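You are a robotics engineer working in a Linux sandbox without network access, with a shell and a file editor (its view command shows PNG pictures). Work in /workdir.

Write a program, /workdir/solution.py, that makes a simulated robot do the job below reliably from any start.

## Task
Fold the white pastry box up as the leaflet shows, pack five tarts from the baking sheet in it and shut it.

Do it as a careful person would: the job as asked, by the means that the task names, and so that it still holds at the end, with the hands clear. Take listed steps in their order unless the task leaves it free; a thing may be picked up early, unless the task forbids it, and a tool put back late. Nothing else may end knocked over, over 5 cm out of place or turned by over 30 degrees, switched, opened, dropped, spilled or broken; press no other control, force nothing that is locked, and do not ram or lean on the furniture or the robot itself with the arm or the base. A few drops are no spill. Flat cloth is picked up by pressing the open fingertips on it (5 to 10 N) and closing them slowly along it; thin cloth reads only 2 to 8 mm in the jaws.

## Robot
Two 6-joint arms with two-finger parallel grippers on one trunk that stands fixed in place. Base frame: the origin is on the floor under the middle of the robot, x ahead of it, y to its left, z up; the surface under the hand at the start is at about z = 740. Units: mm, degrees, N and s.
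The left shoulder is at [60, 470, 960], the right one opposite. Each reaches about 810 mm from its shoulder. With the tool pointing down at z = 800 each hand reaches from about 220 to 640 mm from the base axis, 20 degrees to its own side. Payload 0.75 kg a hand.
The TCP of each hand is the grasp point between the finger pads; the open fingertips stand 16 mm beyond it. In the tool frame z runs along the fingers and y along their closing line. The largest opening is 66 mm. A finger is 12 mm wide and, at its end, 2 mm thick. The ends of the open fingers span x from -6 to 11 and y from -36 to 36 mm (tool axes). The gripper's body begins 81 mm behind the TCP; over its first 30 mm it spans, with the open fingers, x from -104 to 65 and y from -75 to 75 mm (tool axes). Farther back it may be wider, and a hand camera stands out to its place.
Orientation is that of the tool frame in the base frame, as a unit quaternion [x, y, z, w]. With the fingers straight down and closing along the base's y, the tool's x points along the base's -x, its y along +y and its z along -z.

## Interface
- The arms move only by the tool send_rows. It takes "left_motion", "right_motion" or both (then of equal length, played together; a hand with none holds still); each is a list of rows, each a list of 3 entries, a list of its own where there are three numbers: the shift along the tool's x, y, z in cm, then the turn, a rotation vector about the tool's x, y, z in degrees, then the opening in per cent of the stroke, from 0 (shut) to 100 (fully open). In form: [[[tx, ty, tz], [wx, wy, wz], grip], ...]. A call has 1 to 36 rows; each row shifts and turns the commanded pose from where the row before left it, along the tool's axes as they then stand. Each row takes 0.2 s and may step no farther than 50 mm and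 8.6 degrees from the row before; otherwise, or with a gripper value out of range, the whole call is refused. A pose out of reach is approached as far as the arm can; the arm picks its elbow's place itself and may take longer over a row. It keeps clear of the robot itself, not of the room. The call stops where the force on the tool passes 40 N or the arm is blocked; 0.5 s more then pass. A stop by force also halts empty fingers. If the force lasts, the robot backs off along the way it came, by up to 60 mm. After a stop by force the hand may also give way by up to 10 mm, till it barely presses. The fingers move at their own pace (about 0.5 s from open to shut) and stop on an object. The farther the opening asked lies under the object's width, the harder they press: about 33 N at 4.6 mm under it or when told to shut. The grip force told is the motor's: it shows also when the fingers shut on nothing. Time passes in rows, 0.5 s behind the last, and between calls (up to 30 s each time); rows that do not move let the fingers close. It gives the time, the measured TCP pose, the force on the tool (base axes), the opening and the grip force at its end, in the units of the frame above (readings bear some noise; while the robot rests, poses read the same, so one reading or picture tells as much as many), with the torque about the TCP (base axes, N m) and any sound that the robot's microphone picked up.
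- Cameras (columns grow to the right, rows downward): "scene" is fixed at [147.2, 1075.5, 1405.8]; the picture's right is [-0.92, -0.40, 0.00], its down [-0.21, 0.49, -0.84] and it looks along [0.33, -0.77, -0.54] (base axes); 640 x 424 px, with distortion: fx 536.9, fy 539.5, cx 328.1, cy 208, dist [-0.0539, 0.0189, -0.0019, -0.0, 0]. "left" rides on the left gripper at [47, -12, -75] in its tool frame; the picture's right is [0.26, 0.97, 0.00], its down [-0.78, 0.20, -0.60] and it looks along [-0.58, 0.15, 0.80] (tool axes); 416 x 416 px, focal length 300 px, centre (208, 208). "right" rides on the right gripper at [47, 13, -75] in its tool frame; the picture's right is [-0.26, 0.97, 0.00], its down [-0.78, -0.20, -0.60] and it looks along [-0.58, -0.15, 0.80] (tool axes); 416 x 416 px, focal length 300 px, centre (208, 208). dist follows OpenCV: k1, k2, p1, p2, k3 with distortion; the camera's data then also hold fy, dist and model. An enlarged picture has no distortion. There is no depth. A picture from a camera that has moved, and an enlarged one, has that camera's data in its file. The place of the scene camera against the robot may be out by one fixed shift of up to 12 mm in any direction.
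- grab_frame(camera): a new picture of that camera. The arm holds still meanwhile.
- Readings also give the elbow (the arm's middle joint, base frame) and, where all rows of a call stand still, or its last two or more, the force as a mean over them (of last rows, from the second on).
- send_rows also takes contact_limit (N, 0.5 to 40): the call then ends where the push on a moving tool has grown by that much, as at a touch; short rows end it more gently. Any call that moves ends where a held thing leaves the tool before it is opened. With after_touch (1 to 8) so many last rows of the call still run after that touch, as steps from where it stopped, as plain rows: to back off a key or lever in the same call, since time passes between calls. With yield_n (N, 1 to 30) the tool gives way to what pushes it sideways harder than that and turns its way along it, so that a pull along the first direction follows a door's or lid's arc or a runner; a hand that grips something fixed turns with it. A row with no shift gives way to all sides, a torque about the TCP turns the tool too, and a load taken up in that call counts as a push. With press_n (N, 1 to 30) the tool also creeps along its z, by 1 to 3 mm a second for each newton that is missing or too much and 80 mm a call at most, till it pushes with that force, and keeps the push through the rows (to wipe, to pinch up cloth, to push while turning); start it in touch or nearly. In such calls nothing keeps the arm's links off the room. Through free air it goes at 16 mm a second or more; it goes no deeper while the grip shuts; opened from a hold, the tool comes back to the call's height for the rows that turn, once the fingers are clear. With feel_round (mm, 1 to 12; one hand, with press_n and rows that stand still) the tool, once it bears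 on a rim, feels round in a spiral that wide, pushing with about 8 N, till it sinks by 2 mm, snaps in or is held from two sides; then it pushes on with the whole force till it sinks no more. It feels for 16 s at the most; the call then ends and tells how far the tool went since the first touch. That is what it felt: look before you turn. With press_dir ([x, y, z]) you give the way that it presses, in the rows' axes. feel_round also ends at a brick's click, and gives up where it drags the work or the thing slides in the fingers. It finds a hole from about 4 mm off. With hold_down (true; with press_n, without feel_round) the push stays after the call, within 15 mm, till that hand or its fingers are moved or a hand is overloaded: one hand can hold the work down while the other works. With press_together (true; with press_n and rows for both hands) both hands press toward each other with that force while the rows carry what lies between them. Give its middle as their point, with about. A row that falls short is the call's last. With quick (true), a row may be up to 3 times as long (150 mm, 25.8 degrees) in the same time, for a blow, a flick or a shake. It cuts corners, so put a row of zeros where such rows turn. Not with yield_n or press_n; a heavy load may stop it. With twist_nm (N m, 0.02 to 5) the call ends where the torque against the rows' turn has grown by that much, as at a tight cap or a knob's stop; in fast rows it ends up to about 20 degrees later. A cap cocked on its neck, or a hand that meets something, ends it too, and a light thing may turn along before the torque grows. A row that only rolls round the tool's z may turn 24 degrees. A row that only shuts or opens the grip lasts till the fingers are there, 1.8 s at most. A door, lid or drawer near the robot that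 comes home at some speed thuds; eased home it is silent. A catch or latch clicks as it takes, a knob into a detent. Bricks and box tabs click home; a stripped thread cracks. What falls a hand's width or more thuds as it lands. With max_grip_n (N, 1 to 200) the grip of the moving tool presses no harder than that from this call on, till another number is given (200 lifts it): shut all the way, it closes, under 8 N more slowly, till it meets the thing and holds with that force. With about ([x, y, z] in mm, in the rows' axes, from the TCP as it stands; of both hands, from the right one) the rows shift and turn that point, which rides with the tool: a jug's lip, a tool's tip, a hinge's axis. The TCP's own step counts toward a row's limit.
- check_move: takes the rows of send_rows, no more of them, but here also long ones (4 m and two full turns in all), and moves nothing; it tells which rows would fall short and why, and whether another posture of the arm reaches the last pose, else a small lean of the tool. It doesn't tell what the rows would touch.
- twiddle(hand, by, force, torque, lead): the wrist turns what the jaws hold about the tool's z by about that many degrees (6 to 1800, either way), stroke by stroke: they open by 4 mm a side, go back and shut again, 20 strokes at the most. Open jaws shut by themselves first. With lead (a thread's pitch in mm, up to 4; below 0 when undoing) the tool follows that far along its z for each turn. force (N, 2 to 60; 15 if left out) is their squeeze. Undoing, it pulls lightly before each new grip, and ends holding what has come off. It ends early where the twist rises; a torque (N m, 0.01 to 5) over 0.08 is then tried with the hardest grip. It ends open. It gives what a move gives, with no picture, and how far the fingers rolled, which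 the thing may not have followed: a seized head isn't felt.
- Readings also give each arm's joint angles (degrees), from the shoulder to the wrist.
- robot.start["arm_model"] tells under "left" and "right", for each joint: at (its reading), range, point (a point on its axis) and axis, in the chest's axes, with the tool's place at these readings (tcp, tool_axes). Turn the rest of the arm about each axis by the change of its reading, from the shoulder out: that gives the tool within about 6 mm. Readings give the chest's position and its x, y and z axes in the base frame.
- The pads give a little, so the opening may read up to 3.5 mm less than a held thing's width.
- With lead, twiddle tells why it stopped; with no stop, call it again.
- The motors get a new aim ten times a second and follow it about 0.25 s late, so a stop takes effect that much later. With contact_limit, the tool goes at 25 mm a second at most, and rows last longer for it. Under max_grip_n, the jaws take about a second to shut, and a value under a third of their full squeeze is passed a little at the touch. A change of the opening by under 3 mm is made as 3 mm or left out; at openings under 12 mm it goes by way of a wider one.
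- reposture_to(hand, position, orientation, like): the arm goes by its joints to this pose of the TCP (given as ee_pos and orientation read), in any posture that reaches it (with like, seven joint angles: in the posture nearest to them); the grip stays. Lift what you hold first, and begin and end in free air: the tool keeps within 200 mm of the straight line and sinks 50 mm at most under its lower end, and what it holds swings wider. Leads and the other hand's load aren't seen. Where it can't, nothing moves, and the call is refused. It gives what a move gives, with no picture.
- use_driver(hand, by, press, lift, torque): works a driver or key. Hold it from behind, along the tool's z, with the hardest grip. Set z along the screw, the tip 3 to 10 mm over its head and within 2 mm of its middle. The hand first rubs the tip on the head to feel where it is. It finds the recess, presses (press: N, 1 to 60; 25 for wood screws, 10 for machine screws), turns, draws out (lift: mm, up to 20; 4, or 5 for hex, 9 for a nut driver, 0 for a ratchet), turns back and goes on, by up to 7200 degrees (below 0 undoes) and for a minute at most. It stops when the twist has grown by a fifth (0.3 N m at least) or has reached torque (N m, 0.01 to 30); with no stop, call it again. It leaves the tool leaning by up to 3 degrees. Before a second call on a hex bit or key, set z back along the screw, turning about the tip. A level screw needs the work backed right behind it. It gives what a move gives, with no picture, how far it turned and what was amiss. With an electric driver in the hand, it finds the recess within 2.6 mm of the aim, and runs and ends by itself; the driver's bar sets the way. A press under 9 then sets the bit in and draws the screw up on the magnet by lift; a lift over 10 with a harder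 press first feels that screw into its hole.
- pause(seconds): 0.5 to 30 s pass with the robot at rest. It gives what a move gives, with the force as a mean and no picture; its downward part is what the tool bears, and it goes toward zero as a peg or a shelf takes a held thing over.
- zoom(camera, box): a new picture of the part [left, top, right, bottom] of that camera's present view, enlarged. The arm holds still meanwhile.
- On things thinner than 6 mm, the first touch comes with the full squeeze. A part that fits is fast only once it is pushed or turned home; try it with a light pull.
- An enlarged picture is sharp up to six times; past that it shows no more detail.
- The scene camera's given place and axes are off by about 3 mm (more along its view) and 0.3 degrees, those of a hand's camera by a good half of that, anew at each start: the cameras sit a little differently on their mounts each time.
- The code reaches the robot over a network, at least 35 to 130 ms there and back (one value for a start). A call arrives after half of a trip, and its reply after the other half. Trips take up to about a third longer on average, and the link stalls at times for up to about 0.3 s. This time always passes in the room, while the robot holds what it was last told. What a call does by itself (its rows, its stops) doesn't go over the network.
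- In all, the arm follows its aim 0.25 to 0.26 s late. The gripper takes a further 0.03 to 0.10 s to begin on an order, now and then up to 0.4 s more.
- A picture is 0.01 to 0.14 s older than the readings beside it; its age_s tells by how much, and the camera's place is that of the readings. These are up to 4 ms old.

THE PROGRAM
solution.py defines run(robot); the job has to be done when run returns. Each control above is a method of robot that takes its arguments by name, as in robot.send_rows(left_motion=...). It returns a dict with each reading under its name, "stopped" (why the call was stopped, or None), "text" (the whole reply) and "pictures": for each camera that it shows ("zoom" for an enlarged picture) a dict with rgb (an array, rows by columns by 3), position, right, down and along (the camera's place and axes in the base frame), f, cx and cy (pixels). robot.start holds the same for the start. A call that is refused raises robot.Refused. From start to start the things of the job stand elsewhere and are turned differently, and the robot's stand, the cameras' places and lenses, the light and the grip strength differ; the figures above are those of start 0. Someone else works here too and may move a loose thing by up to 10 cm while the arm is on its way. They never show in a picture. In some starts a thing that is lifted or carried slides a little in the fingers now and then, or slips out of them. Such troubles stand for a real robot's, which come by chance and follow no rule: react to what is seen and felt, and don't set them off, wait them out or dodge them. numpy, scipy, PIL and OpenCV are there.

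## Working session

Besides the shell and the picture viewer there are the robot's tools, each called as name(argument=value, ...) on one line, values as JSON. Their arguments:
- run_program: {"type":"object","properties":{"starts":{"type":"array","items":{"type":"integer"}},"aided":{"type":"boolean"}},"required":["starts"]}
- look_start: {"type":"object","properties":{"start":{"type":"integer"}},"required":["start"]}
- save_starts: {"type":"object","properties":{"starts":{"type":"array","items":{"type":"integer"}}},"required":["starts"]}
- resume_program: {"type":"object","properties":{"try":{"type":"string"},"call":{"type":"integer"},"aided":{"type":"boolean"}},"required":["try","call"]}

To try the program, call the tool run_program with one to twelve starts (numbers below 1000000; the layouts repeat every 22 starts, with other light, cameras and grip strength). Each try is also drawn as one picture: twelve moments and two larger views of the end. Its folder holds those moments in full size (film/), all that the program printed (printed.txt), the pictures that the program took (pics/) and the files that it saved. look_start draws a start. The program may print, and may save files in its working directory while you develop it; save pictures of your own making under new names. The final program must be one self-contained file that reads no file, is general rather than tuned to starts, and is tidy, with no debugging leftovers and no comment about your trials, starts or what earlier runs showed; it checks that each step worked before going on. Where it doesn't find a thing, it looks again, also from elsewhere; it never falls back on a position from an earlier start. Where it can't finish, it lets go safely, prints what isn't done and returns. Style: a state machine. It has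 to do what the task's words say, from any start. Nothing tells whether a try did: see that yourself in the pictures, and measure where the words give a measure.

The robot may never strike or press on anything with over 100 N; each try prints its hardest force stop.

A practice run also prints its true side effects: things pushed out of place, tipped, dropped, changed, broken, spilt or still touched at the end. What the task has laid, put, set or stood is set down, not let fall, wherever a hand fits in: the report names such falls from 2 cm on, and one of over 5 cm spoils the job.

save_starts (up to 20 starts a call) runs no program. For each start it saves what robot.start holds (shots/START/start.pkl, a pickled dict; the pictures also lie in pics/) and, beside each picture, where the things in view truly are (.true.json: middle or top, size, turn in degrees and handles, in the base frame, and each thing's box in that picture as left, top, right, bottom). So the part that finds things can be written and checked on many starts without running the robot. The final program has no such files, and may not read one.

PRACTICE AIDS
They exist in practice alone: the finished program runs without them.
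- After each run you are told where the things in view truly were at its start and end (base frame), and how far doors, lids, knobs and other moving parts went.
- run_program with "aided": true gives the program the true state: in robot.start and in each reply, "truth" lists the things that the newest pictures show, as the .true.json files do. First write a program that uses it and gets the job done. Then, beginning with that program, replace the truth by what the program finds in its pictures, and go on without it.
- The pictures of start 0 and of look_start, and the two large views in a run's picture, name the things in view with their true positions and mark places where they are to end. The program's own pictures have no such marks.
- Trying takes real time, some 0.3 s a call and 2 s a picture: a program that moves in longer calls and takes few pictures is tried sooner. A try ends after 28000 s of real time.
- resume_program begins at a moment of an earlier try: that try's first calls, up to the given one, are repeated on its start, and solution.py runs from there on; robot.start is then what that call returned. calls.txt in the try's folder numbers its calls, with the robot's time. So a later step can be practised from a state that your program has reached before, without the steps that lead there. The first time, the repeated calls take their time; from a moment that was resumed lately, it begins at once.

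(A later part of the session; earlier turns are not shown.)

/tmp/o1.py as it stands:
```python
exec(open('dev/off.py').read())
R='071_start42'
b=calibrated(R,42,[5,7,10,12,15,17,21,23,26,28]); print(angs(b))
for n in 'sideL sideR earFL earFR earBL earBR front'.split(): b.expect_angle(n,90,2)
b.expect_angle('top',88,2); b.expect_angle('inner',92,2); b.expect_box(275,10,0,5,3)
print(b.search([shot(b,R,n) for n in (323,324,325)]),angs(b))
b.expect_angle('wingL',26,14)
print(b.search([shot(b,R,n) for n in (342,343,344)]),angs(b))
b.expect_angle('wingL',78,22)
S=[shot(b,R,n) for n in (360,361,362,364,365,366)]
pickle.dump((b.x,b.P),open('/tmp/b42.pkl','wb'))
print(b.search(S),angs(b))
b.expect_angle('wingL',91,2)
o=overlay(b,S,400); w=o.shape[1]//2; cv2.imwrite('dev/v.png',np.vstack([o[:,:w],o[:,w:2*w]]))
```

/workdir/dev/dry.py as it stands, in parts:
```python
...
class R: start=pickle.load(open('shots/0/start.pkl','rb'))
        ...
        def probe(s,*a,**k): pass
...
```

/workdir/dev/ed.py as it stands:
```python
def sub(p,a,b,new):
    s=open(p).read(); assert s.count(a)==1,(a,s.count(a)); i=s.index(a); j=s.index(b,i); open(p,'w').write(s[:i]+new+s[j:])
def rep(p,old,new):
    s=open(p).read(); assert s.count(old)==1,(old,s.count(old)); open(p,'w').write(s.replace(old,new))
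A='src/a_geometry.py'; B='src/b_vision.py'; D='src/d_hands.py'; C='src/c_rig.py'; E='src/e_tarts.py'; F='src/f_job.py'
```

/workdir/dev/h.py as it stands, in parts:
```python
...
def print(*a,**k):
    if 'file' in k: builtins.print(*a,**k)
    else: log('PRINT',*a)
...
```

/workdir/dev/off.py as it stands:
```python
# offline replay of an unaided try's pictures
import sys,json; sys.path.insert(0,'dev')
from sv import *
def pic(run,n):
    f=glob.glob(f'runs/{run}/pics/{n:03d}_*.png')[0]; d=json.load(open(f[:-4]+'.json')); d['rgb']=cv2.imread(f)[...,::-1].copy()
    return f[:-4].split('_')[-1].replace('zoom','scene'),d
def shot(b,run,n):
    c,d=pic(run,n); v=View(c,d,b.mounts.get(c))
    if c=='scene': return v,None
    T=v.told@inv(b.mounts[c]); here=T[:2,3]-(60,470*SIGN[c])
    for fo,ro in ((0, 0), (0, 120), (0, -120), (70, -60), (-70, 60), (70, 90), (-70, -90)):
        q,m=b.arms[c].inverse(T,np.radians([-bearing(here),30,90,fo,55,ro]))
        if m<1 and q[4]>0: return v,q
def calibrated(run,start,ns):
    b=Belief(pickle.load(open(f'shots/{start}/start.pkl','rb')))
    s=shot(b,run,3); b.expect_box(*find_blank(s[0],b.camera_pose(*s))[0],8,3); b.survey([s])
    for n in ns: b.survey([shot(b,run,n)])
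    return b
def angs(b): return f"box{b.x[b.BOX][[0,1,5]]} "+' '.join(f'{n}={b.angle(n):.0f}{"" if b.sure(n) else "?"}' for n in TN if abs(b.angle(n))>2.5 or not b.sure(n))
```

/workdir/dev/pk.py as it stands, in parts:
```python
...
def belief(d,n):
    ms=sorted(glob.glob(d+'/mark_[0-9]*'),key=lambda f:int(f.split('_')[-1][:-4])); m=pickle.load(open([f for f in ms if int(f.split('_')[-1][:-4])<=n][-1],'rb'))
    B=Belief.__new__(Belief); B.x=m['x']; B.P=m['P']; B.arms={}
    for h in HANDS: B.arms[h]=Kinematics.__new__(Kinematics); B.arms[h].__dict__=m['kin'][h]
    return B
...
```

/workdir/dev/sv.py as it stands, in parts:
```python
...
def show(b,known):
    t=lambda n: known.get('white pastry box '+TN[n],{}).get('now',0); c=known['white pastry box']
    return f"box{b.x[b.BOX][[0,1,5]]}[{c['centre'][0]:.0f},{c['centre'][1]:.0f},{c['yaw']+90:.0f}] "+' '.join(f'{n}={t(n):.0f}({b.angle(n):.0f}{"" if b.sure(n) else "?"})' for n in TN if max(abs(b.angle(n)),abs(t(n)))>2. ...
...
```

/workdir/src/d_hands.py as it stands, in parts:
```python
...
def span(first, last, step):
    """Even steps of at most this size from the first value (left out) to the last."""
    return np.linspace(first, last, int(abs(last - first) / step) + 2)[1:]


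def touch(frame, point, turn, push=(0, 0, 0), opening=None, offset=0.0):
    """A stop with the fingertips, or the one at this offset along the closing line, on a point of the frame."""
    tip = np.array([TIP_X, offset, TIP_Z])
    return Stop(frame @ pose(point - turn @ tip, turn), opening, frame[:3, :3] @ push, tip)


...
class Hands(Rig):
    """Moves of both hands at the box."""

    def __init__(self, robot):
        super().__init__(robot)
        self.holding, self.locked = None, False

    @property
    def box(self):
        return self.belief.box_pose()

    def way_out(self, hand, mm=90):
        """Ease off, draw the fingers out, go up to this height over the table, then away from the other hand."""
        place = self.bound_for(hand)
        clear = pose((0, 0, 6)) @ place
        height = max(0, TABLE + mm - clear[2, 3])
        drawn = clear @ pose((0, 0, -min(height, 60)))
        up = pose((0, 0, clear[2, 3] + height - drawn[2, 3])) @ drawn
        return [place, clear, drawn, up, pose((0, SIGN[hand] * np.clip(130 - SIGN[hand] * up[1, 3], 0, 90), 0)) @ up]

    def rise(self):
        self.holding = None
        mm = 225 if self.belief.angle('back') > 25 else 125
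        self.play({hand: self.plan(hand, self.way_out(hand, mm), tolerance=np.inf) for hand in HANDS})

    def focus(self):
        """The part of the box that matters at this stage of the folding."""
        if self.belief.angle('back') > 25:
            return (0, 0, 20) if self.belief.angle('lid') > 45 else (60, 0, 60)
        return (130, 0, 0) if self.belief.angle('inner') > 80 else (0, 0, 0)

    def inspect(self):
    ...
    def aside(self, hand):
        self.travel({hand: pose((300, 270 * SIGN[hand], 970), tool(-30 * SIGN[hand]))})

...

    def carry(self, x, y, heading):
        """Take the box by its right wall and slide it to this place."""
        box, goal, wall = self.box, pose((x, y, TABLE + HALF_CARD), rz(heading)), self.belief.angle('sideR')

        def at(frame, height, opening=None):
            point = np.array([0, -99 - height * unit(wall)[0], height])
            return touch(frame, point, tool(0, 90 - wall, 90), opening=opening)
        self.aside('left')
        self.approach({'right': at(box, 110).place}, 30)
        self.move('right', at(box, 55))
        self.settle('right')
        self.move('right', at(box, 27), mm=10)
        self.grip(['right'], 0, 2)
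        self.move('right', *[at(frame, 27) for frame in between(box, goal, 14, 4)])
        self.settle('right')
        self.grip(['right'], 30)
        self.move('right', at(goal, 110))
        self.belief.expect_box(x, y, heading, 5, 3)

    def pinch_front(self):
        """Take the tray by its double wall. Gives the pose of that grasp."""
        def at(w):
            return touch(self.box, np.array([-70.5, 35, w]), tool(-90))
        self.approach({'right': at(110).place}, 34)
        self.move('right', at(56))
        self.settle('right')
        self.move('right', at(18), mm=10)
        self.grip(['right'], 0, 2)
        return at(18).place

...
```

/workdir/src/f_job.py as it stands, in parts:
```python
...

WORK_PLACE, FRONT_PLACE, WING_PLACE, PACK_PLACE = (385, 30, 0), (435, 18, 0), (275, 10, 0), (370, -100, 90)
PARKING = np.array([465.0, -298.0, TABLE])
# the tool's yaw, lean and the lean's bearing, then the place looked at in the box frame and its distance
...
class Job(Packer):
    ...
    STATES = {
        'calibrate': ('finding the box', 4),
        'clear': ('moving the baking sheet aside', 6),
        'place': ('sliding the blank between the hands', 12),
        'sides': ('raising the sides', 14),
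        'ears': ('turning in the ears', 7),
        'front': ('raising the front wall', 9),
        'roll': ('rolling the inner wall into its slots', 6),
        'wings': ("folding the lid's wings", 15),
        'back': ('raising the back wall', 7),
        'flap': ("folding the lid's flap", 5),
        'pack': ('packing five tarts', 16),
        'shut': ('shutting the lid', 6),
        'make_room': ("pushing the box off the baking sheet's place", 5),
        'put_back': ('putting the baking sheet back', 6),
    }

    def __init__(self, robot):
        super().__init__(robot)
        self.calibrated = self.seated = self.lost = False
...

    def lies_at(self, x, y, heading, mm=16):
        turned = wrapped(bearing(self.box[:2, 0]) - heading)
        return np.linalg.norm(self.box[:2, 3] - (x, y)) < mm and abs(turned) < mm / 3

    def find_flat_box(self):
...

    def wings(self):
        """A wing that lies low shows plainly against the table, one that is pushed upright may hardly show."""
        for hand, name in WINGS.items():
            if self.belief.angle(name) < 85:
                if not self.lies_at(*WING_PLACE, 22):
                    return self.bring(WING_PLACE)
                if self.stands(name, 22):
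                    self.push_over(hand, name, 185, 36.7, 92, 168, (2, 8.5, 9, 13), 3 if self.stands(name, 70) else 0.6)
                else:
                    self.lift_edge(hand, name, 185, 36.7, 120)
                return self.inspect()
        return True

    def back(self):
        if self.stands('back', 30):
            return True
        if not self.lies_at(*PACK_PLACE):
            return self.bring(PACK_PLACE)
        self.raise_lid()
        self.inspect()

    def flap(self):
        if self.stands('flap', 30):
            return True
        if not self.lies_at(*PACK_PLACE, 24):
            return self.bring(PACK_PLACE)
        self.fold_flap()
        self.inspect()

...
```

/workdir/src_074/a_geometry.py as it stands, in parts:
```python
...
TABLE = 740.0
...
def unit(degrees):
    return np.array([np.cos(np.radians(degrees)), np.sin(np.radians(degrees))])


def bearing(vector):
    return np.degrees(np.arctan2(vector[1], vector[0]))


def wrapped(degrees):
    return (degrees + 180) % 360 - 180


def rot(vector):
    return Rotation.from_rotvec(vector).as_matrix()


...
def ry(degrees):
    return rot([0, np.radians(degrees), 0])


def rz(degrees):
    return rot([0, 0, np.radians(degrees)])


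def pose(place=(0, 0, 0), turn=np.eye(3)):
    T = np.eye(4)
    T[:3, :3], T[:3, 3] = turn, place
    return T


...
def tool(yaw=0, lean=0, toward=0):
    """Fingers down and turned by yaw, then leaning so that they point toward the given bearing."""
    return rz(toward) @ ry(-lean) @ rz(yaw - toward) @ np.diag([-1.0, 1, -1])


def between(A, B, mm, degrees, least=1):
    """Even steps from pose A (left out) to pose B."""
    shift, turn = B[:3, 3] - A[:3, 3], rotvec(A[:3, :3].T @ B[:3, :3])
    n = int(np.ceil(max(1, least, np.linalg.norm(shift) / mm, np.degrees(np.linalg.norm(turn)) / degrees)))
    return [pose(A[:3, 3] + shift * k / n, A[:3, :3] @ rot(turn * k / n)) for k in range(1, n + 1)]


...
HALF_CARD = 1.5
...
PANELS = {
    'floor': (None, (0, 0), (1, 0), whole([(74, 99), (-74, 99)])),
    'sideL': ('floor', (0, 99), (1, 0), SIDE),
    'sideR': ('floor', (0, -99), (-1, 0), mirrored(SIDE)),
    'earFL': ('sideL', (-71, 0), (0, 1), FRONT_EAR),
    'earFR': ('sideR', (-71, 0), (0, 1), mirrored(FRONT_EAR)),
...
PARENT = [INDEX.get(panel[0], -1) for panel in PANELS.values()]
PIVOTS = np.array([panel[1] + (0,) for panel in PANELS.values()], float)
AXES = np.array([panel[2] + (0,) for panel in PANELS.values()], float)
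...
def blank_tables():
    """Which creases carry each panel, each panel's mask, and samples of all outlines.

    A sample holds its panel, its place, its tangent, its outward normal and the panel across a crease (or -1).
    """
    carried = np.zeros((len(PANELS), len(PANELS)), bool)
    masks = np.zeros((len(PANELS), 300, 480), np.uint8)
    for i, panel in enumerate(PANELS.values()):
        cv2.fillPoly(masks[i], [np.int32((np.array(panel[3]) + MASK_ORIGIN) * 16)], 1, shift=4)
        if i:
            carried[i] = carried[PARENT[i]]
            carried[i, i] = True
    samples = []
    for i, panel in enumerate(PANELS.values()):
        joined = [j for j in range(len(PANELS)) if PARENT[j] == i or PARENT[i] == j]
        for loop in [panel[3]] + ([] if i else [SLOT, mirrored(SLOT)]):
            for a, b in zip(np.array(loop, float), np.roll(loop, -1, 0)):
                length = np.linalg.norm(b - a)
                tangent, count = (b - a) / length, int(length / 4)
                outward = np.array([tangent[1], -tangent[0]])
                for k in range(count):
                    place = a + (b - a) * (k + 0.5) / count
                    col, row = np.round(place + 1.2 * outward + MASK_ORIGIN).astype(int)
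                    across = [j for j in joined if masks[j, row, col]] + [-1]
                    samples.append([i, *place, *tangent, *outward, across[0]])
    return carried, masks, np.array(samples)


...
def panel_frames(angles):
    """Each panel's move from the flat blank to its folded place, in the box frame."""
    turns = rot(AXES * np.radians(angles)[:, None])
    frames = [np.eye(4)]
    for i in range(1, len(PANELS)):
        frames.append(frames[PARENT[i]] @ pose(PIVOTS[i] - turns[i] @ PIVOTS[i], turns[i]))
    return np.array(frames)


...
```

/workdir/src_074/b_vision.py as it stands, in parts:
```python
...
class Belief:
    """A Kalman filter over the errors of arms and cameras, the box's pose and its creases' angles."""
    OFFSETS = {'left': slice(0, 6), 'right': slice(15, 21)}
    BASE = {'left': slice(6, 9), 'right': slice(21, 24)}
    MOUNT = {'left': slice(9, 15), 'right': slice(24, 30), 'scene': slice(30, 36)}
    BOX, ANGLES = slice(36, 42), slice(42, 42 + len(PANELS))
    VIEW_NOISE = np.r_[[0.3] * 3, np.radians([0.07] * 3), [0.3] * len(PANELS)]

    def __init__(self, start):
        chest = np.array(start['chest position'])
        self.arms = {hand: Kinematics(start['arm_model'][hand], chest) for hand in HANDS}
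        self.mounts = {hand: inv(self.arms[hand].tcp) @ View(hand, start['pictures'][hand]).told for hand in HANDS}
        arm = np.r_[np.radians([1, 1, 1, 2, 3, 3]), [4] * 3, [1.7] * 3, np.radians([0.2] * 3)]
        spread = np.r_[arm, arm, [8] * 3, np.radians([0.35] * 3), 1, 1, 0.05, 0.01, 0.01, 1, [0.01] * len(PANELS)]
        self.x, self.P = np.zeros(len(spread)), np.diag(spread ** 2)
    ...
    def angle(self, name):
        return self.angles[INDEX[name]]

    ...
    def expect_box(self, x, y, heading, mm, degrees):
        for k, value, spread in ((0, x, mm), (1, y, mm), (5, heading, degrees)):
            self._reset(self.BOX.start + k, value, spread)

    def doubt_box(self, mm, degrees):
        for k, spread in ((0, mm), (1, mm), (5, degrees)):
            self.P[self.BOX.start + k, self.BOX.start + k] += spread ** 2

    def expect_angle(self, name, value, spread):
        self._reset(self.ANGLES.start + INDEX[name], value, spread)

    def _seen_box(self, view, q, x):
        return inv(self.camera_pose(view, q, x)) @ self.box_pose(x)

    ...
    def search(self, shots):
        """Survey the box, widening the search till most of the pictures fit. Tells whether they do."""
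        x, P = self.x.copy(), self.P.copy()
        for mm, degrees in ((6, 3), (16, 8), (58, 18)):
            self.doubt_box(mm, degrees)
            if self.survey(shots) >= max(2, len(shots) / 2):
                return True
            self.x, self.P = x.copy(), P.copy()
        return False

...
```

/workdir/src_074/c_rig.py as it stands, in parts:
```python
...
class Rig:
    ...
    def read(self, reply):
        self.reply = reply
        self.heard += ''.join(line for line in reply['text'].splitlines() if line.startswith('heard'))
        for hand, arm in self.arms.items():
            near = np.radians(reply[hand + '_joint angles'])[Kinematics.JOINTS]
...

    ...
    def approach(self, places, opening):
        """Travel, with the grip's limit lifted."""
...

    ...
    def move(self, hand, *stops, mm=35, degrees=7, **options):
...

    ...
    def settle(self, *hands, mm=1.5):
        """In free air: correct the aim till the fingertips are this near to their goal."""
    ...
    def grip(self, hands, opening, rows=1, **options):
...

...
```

View /workdir/dev/m0.png

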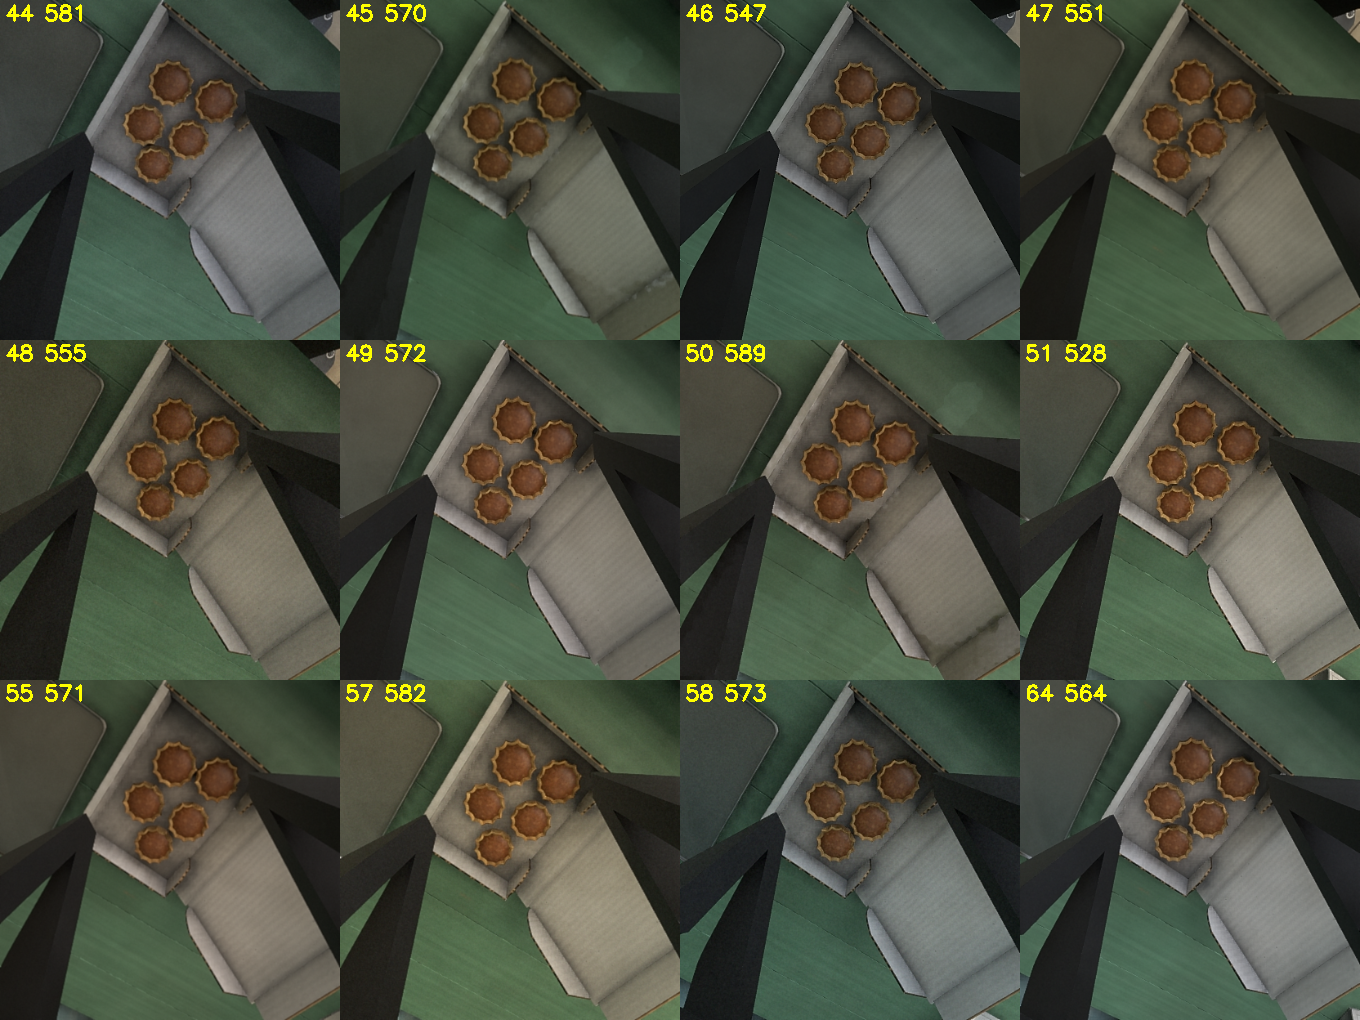

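View /workdir/runs/074_start58/film.png

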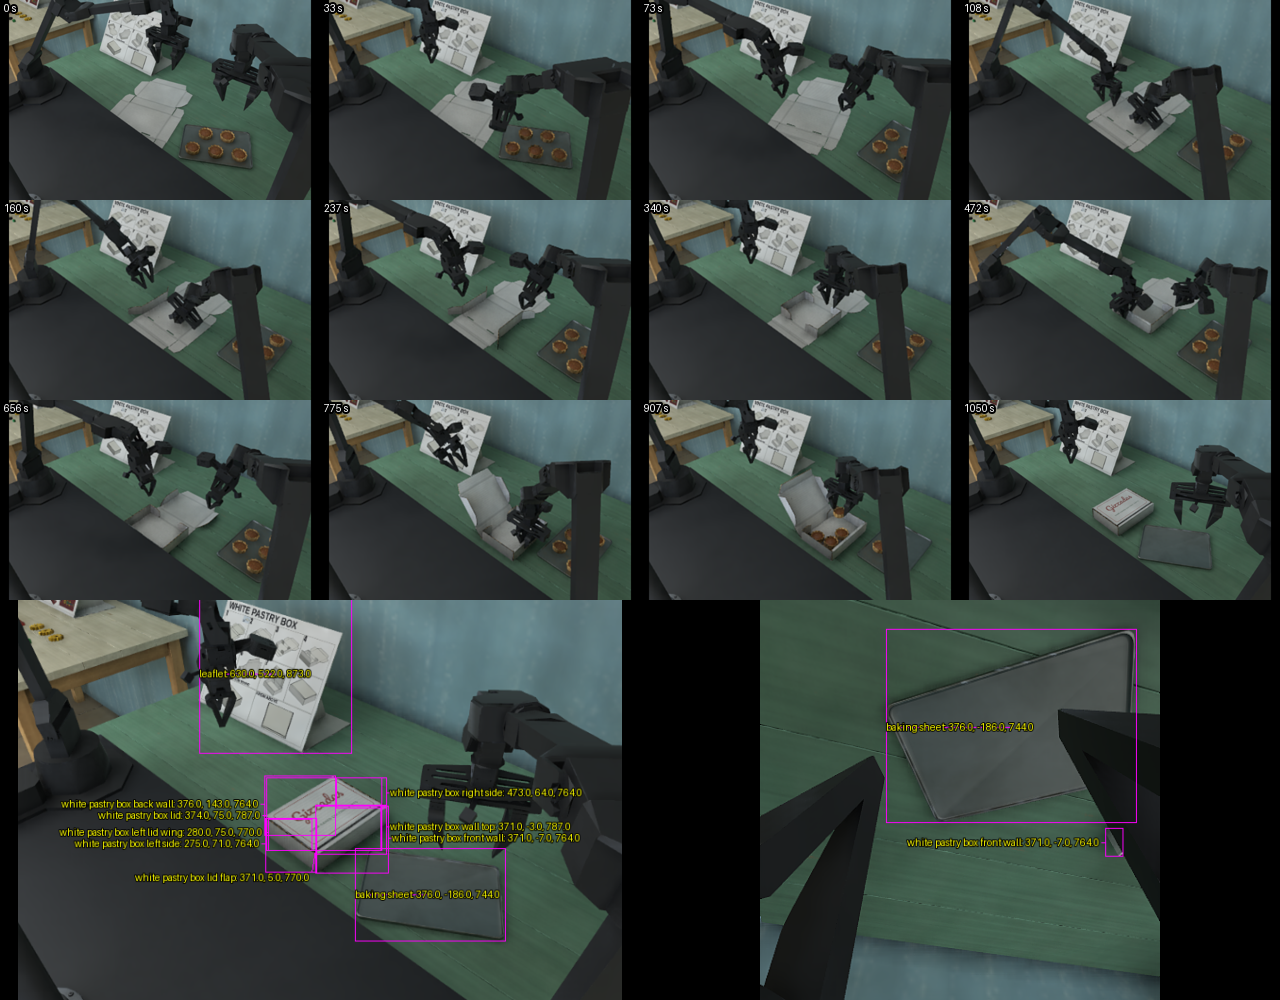

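```bash
cd /workdir && for r in runs/074_start*; do echo "$r: $(cut -c1-130 $r/printed.txt | tr '\n' '|')"; done; cmp solution.py runs/074_start44/solution.py && echo same file; python - <<'EOF'
import glob,cv2,numpy as np
rows=[]
for r in sorted(glob.glob('runs/074_start*')):
    im=cv2.imread(sorted(glob.glob(r+'/film/*.png'))[-1]); im=cv2.resize(im,(453,300)); cv2.putText(im,r[-2:],(5,22),0,.8,(0,255,255),2); rows.append(im)
cv2.imwrite('dev/m1.png',np.vstack([np.hstack(rows[i:i+3]) for i in (0,3,6,9)]))
EOF
grep -n "open(\|pickle\|probe\|truth\|^import\|^from\|#" solution.py | cut -c1-150
```

```text
runs/074_start44: 
runs/074_start45: 
runs/074_start46: While pushing the tabs home: a move was stopped: stopped in row 10 (left hand): the force on the tool passed its limit at 40 N (th|
runs/074_start47: 
runs/074_start48: While pushing the tabs home: a move was stopped: stopped in row 1 (left hand): the held thing left the tool; the commanded pose is|
runs/074_start49: 
runs/074_start50: 
runs/074_start51: 
runs/074_start55: While pushing the tabs home: a move was stopped: stopped in row 10 (left hand): the force on the tool passed its limit at 40 N (th|
runs/074_start57: 
runs/074_start58: While folding the lid's wings: a move was stopped: stopped in row 7 (right hand): the force on the tool passed its limit at 40 N (|
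runs/074_start64: 
same file
6:import itertools
8:import cv2
9:import numpy as np
10:from scipy.spatial.transform import Rotation
18:# ---------------------------------------------------------------- geometry
132:# ---------------------------------------------------------------- the blank
150:# name: the panel it hangs on, a point of its crease, the crease's axis, its outline in the flat blank
249:# ---------------------------------------------------------------- pictures
254:# the creases, in the order and the groups in which their angles are searched for
257:# weights of red, green and blue by which card in shade is still lighter than the green table
505:# ---------------------------------------------------------------- what is known
677:# ---------------------------------------------------------------- moving and looking
890:# ---------------------------------------------------------------- what the hands can do
1361:# ---------------------------------------------------------------- the tarts and their sheet
1363:# in the order of packing: u, v and the tool's yaw in the box frame, so that the fingers clear walls and neighbours
1493:# ---------------------------------------------------------------- the job
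1497:# the tool's yaw, lean and the lean's bearing, then the place looked at in the box frame and its distance
1512:    # state: what it is to bring about, and how often it may be entered
```

View /workdir/dev/m1.png

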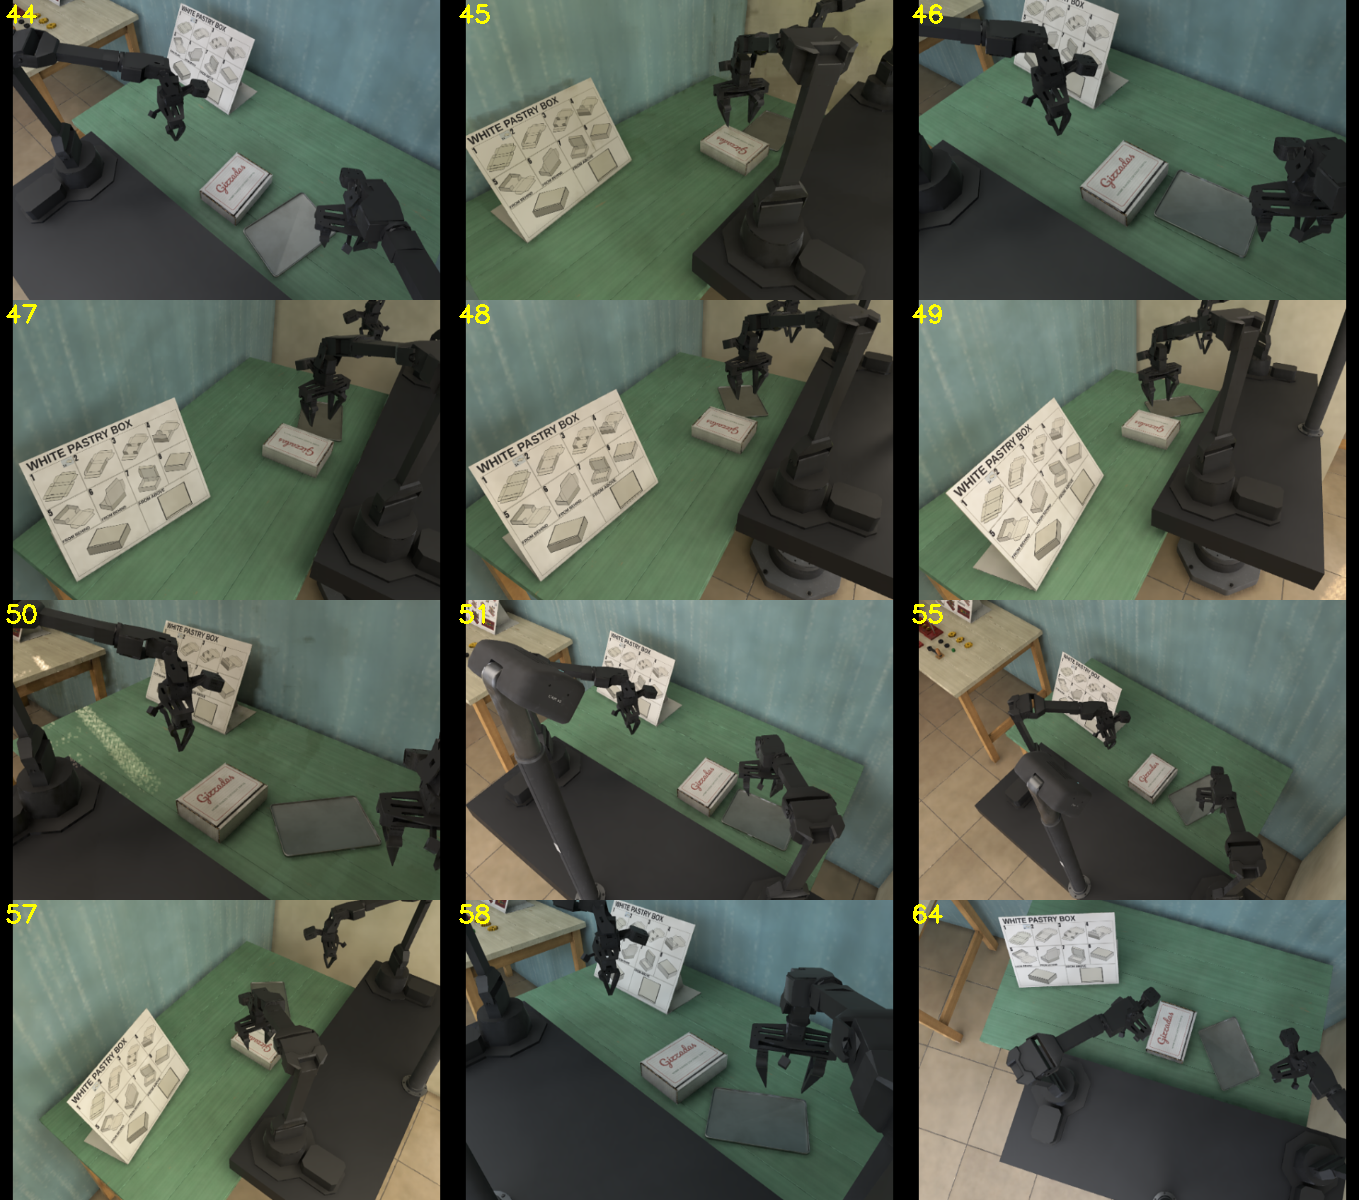

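```bash
cd /workdir && cp solution.py dev/solution_074_verified.py; python -c "
import cv2; im=cv2.imread('dev/leaf.png'); print(im.shape)"
```

```text
(1300, 1800, 3)
```

View /workdir/dev/leaf.png

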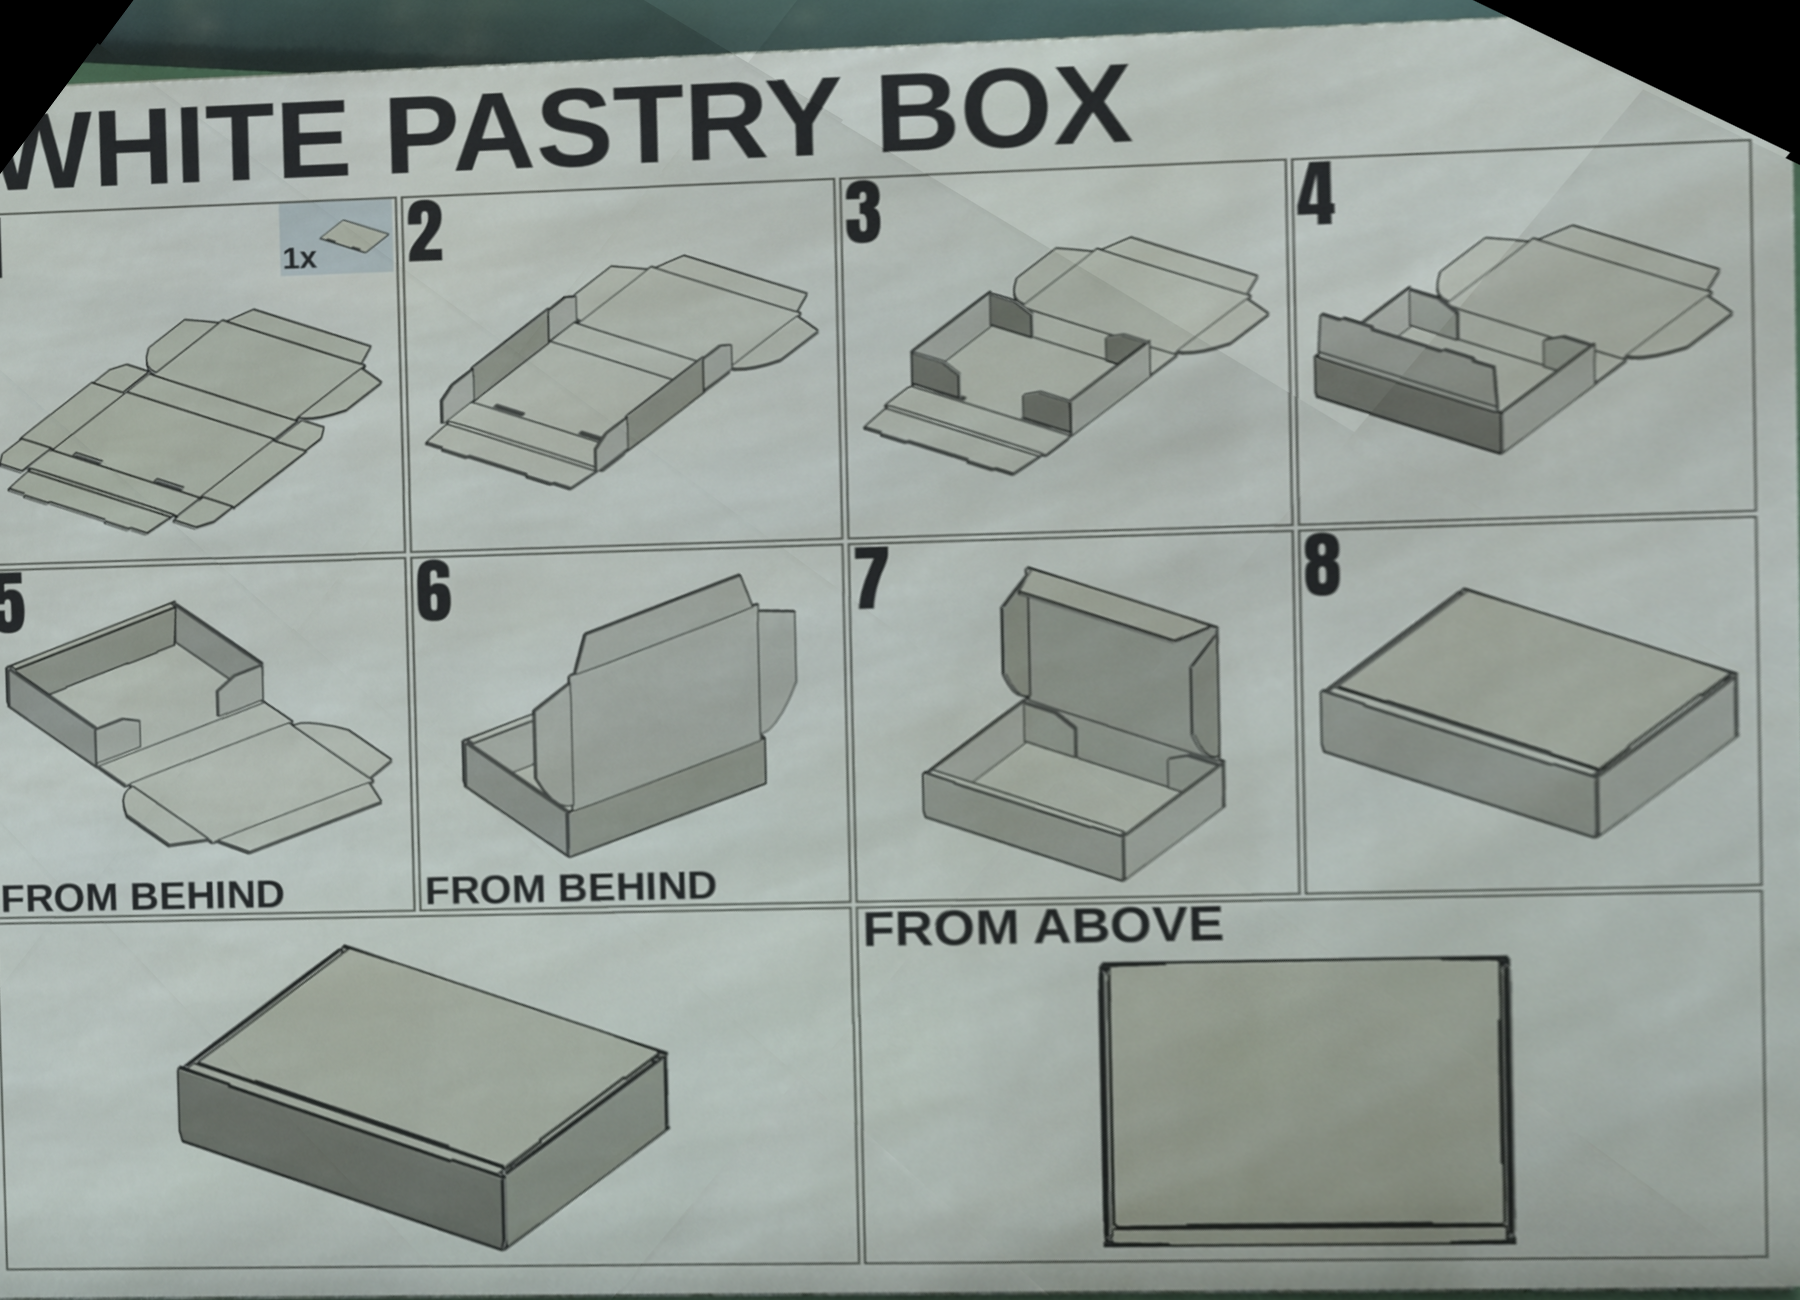

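```bash
cd /workdir
cat > /tmp/p4.py <<'EOF'
exec(open('dev/ed.py').read())
rep(A,"# name: the panel it hangs on, a point of its crease, the crease's axis, its outline in the flat blank\n",
"# name: the panel it hangs on, a point of its crease, the crease's axis, its outline in the flat blank\n# (the floor's angle tips the whole box over its rear edge)\n")
rep(A,"'floor': (None, (0, 0), (1, 0), whole","'floor': (None, (74, 0), (0, 1), whole")
rep(A,"""        if i:
            carried[i] = carried[PARENT[i]]
            carried[i, i] = True
""","""        carried[i] = carried[PARENT[i]]
        carried[i, i] = True
""")
rep(A,"""    turns = rot(AXES * np.radians(angles)[:, None])
    frames = [np.eye(4)]
    for i in range(1, len(PANELS)):
        frames.append(frames[PARENT[i]] @ pose(PIVOTS[i] - turns[i] @ PIVOTS[i], turns[i]))
""","""    frames = []
    for parent, pivot, turn in zip(PARENT, PIVOTS, rot(AXES * np.radians(angles)[:, None])):
        frames.append((frames[parent] if frames else np.eye(4)) @ pose(pivot - turn @ pivot, turn))
""")
rep(B,"np.radians([0.07] * 3), [0.3] * len(PANELS)]","np.radians([0.07] * 3), 0.01, [0.3] * (len(PANELS) - 1)]")
rep(B,"""    def _seen_box(self, view, q, x):""",'''    @property
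    def on_back(self):
        """With its back wall folded up, the empty box can rest on that wall as well as on its floor."""
        return self.angle('floor') > 20

    def expect_rest(self, on_back):
        self.expect_angle('floor', *((self.angle('back'), 3.5) if on_back else (0, 0.01)))
        if on_back:
            self.expect_angle('back', self.angle('back'), 3.5)

    def _seen_box(self, view, q, x):''')
rep(B,"""        x, P = self.x.copy(), self.P.copy()
        for mm, degrees in ((6, 3), (16, 8), (58, 18)):
            self.doubt_box(mm, degrees)
""","""        x, P = self.x.copy(), self.P.copy()
        rests = [self.on_back, not self.on_back][:2 if 25 < self.angle('back') < 60 else 1]
        for (mm, degrees), on_back in itertools.product(((6, 3), (16, 8), (58, 18)), rests):
            self.doubt_box(mm, degrees)
            self.expect_rest(on_back)
""")
rep(D,"""        if self.belief.angle('back') > 25:
            return (0, 0, 20) if self.belief.angle('lid') > 45 else (60, 0, 60)
        return (130, 0, 0) if self.belief.angle('inner') > 80 else (0, 0, 0)
""","""        if self.belief.on_back:
            return 130, 0, 0
        if self.belief.angle('back') > 25:
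            return (0, 0, 20) if self.belief.angle('lid') > 45 else (60, 0, 60)
        return (80, 0, 0) if self.belief.angle('inner') > 80 else (0, 0, 0)
""")
sub(D,"    def carry(self, x, y, heading):","    def pinch_front(self):",'''    def carry(self, x, y, heading, on_back):
        """Take the box by its right wall, slide it to this place and leave it on its floor or on its back wall."""
        box, goal, wall = self.box, pose((x, y, TABLE + HALF_CARD), rz(heading)), self.belief.angle('sideR')
        first, last = self.belief.angle('floor'), self.belief.angle('back') * on_back
        turn, low = ry(-(first + last) / 2) @ tool(0, 90 - wall, 90), min(first, last)

        def at(frame, tilt, height=27):
            point = np.array([0, -99 - height * unit(wall)[0], height])
            return touch(frame @ panel_frames(tilt * np.eye(len(PANELS))[0])[0], point, turn)
        self.aside('left')
        self.approach({'right': at(box, first, 110).place}, 30)
        self.move('right', at(box, first, 55))
        self.settle('right')
        self.move('right', at(box, first), mm=10)
        self.grip(['right'], 0, 2)
        self.probe('gripped')
        self.move('right', *[at(box, tilt) for tilt in span(first, low, 4)],
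                  *[at(frame, low) for frame in between(box, goal, 14, 4)],
                  *[at(goal, tilt) for tilt in span(low, last, 4)])
        self.settle('right')
        self.probe('carried')
        self.grip(['right'], 30)
        self.move('right', at(goal, last, 110))
        self.belief.expect_box(x, y, heading, 5, 3)
        self.belief.expect_rest(on_back)

''')
rep(F,"WORK_PLACE, FRONT_PLACE, WING_PLACE, PACK_PLACE = (385, 30, 0), (435, 18, 0), (275, 10, 0), (370, -100, 90)\n",
"# where the box is brought: x, y, heading, and whether it is to rest on its back wall\nWORK_PLACE, FRONT_PLACE = (385, 30, 0, False), (435, 18, 0, False)\nWING_PLACE, PACK_PLACE = (275, 10, 0, True), (370, -100, 90, False)\n")
rep(F,"""        'wings': ("folding the lid's wings", 15),
        'back': ('raising the back wall', 7),
""","""        'back': ('raising the back wall', 7),
        'wings': ("folding the lid's wings", 18),
""")
rep(F,"""        'flap': ("folding the lid's flap", 5),""","""        'flap': ("folding the lid's flap", 7),""")
rep(F,"""    def lies_at(self, x, y, heading, mm=16):
        turned = wrapped(bearing(self.box[:2, 0]) - heading)
        return np.linalg.norm(self.box[:2, 3] - (x, y)) < mm and abs(turned) < mm / 3
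""","""    def lies_at(self, x, y, heading, on_back, mm=16):
        turned = wrapped(bearing(self.box[:2, 0]) - heading)
        return np.linalg.norm(self.box[:2, 3] - (x, y)) < mm and abs(turned) < mm / 3 and self.belief.on_back == on_back
""")
s=open(F).read(); i=s.index("    def wings(self):"); j=s.index("    def back(self):"); k=s.index("    def flap(self):")
open(F,'w').write(s[:i]+s[j:k]+s[i:j]+s[k:])
rep(F,'''        """A wing that lies low shows plainly against the table, one that is pushed upright may hardly show."""
''','''        """Tip the box back, so that the table bears the lid, and fold the wings there.

        A wing that lies low shows plainly against the table, one that is pushed upright may hardly show.
        """
''')
EOF
python /tmp/p4.py; cat src/[a-f]_* | awk 'length>120'; cat dev/d4.py | head -60; python /tmp/o1.py
```

```text
exec(open('dev/dry.py').read())
g=dry(Job); tray=dict(sideL=88,sideR=84,earFL=90,earFR=90,earBL=90,earBR=90)
def insp(n): g.do('insp '+n,g.inspect)
g.belief.expect_box(385,30,0,1,1); insp('flat')
for h,n in SIDES.items():
    g.do('lift',g.lift_edge,h,n,-10,45,131,ignore=(n,'floor')); g.set(**{n:28}); insp(n); g.do('over',g.push_over,h,n,-10,45,131,156,(2,6,6,12),1,ignore=(n,'floor','earF'+n[-1],'earB'+n[-1])); g.set(**{n:90}); insp(n)
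g.set(**tray,front=90,top=84,inner=96); g.belief.expect_box(*WING_PLACE,1,1); insp('wing')
for h,n in WINGS.items():
    g.set(**{n:0}); g.do('lift',g.lift_edge,h,n,185,36.7,120,ignore=(n,'lid')); g.set(**{n:28}); insp(n); g.do('over',g.push_over,h,n,185,36.7,92,168,(2,8.5,9,14),.6,ignore=(n,'lid')); g.set(**{n:92}); insp(n)
box[304. 218.  12.] 
True box[277.  10.  -0.] sideL=89 sideR=89 earFL=90 earFR=90 earBL=87 earBR=89 front=91 top=88 inner=92
True box[277.  10.  -1.] sideL=89 sideR=90 earFL=90 earFR=90 earBL=87 earBR=89 front=90 top=88 inner=92 wingL=29
True box[277.   9.  -1.] sideL=89 sideR=90 earFL=90 earFR=90 earBL=87 earBR=89 front=90 top=88 inner=92 wingL=90
```

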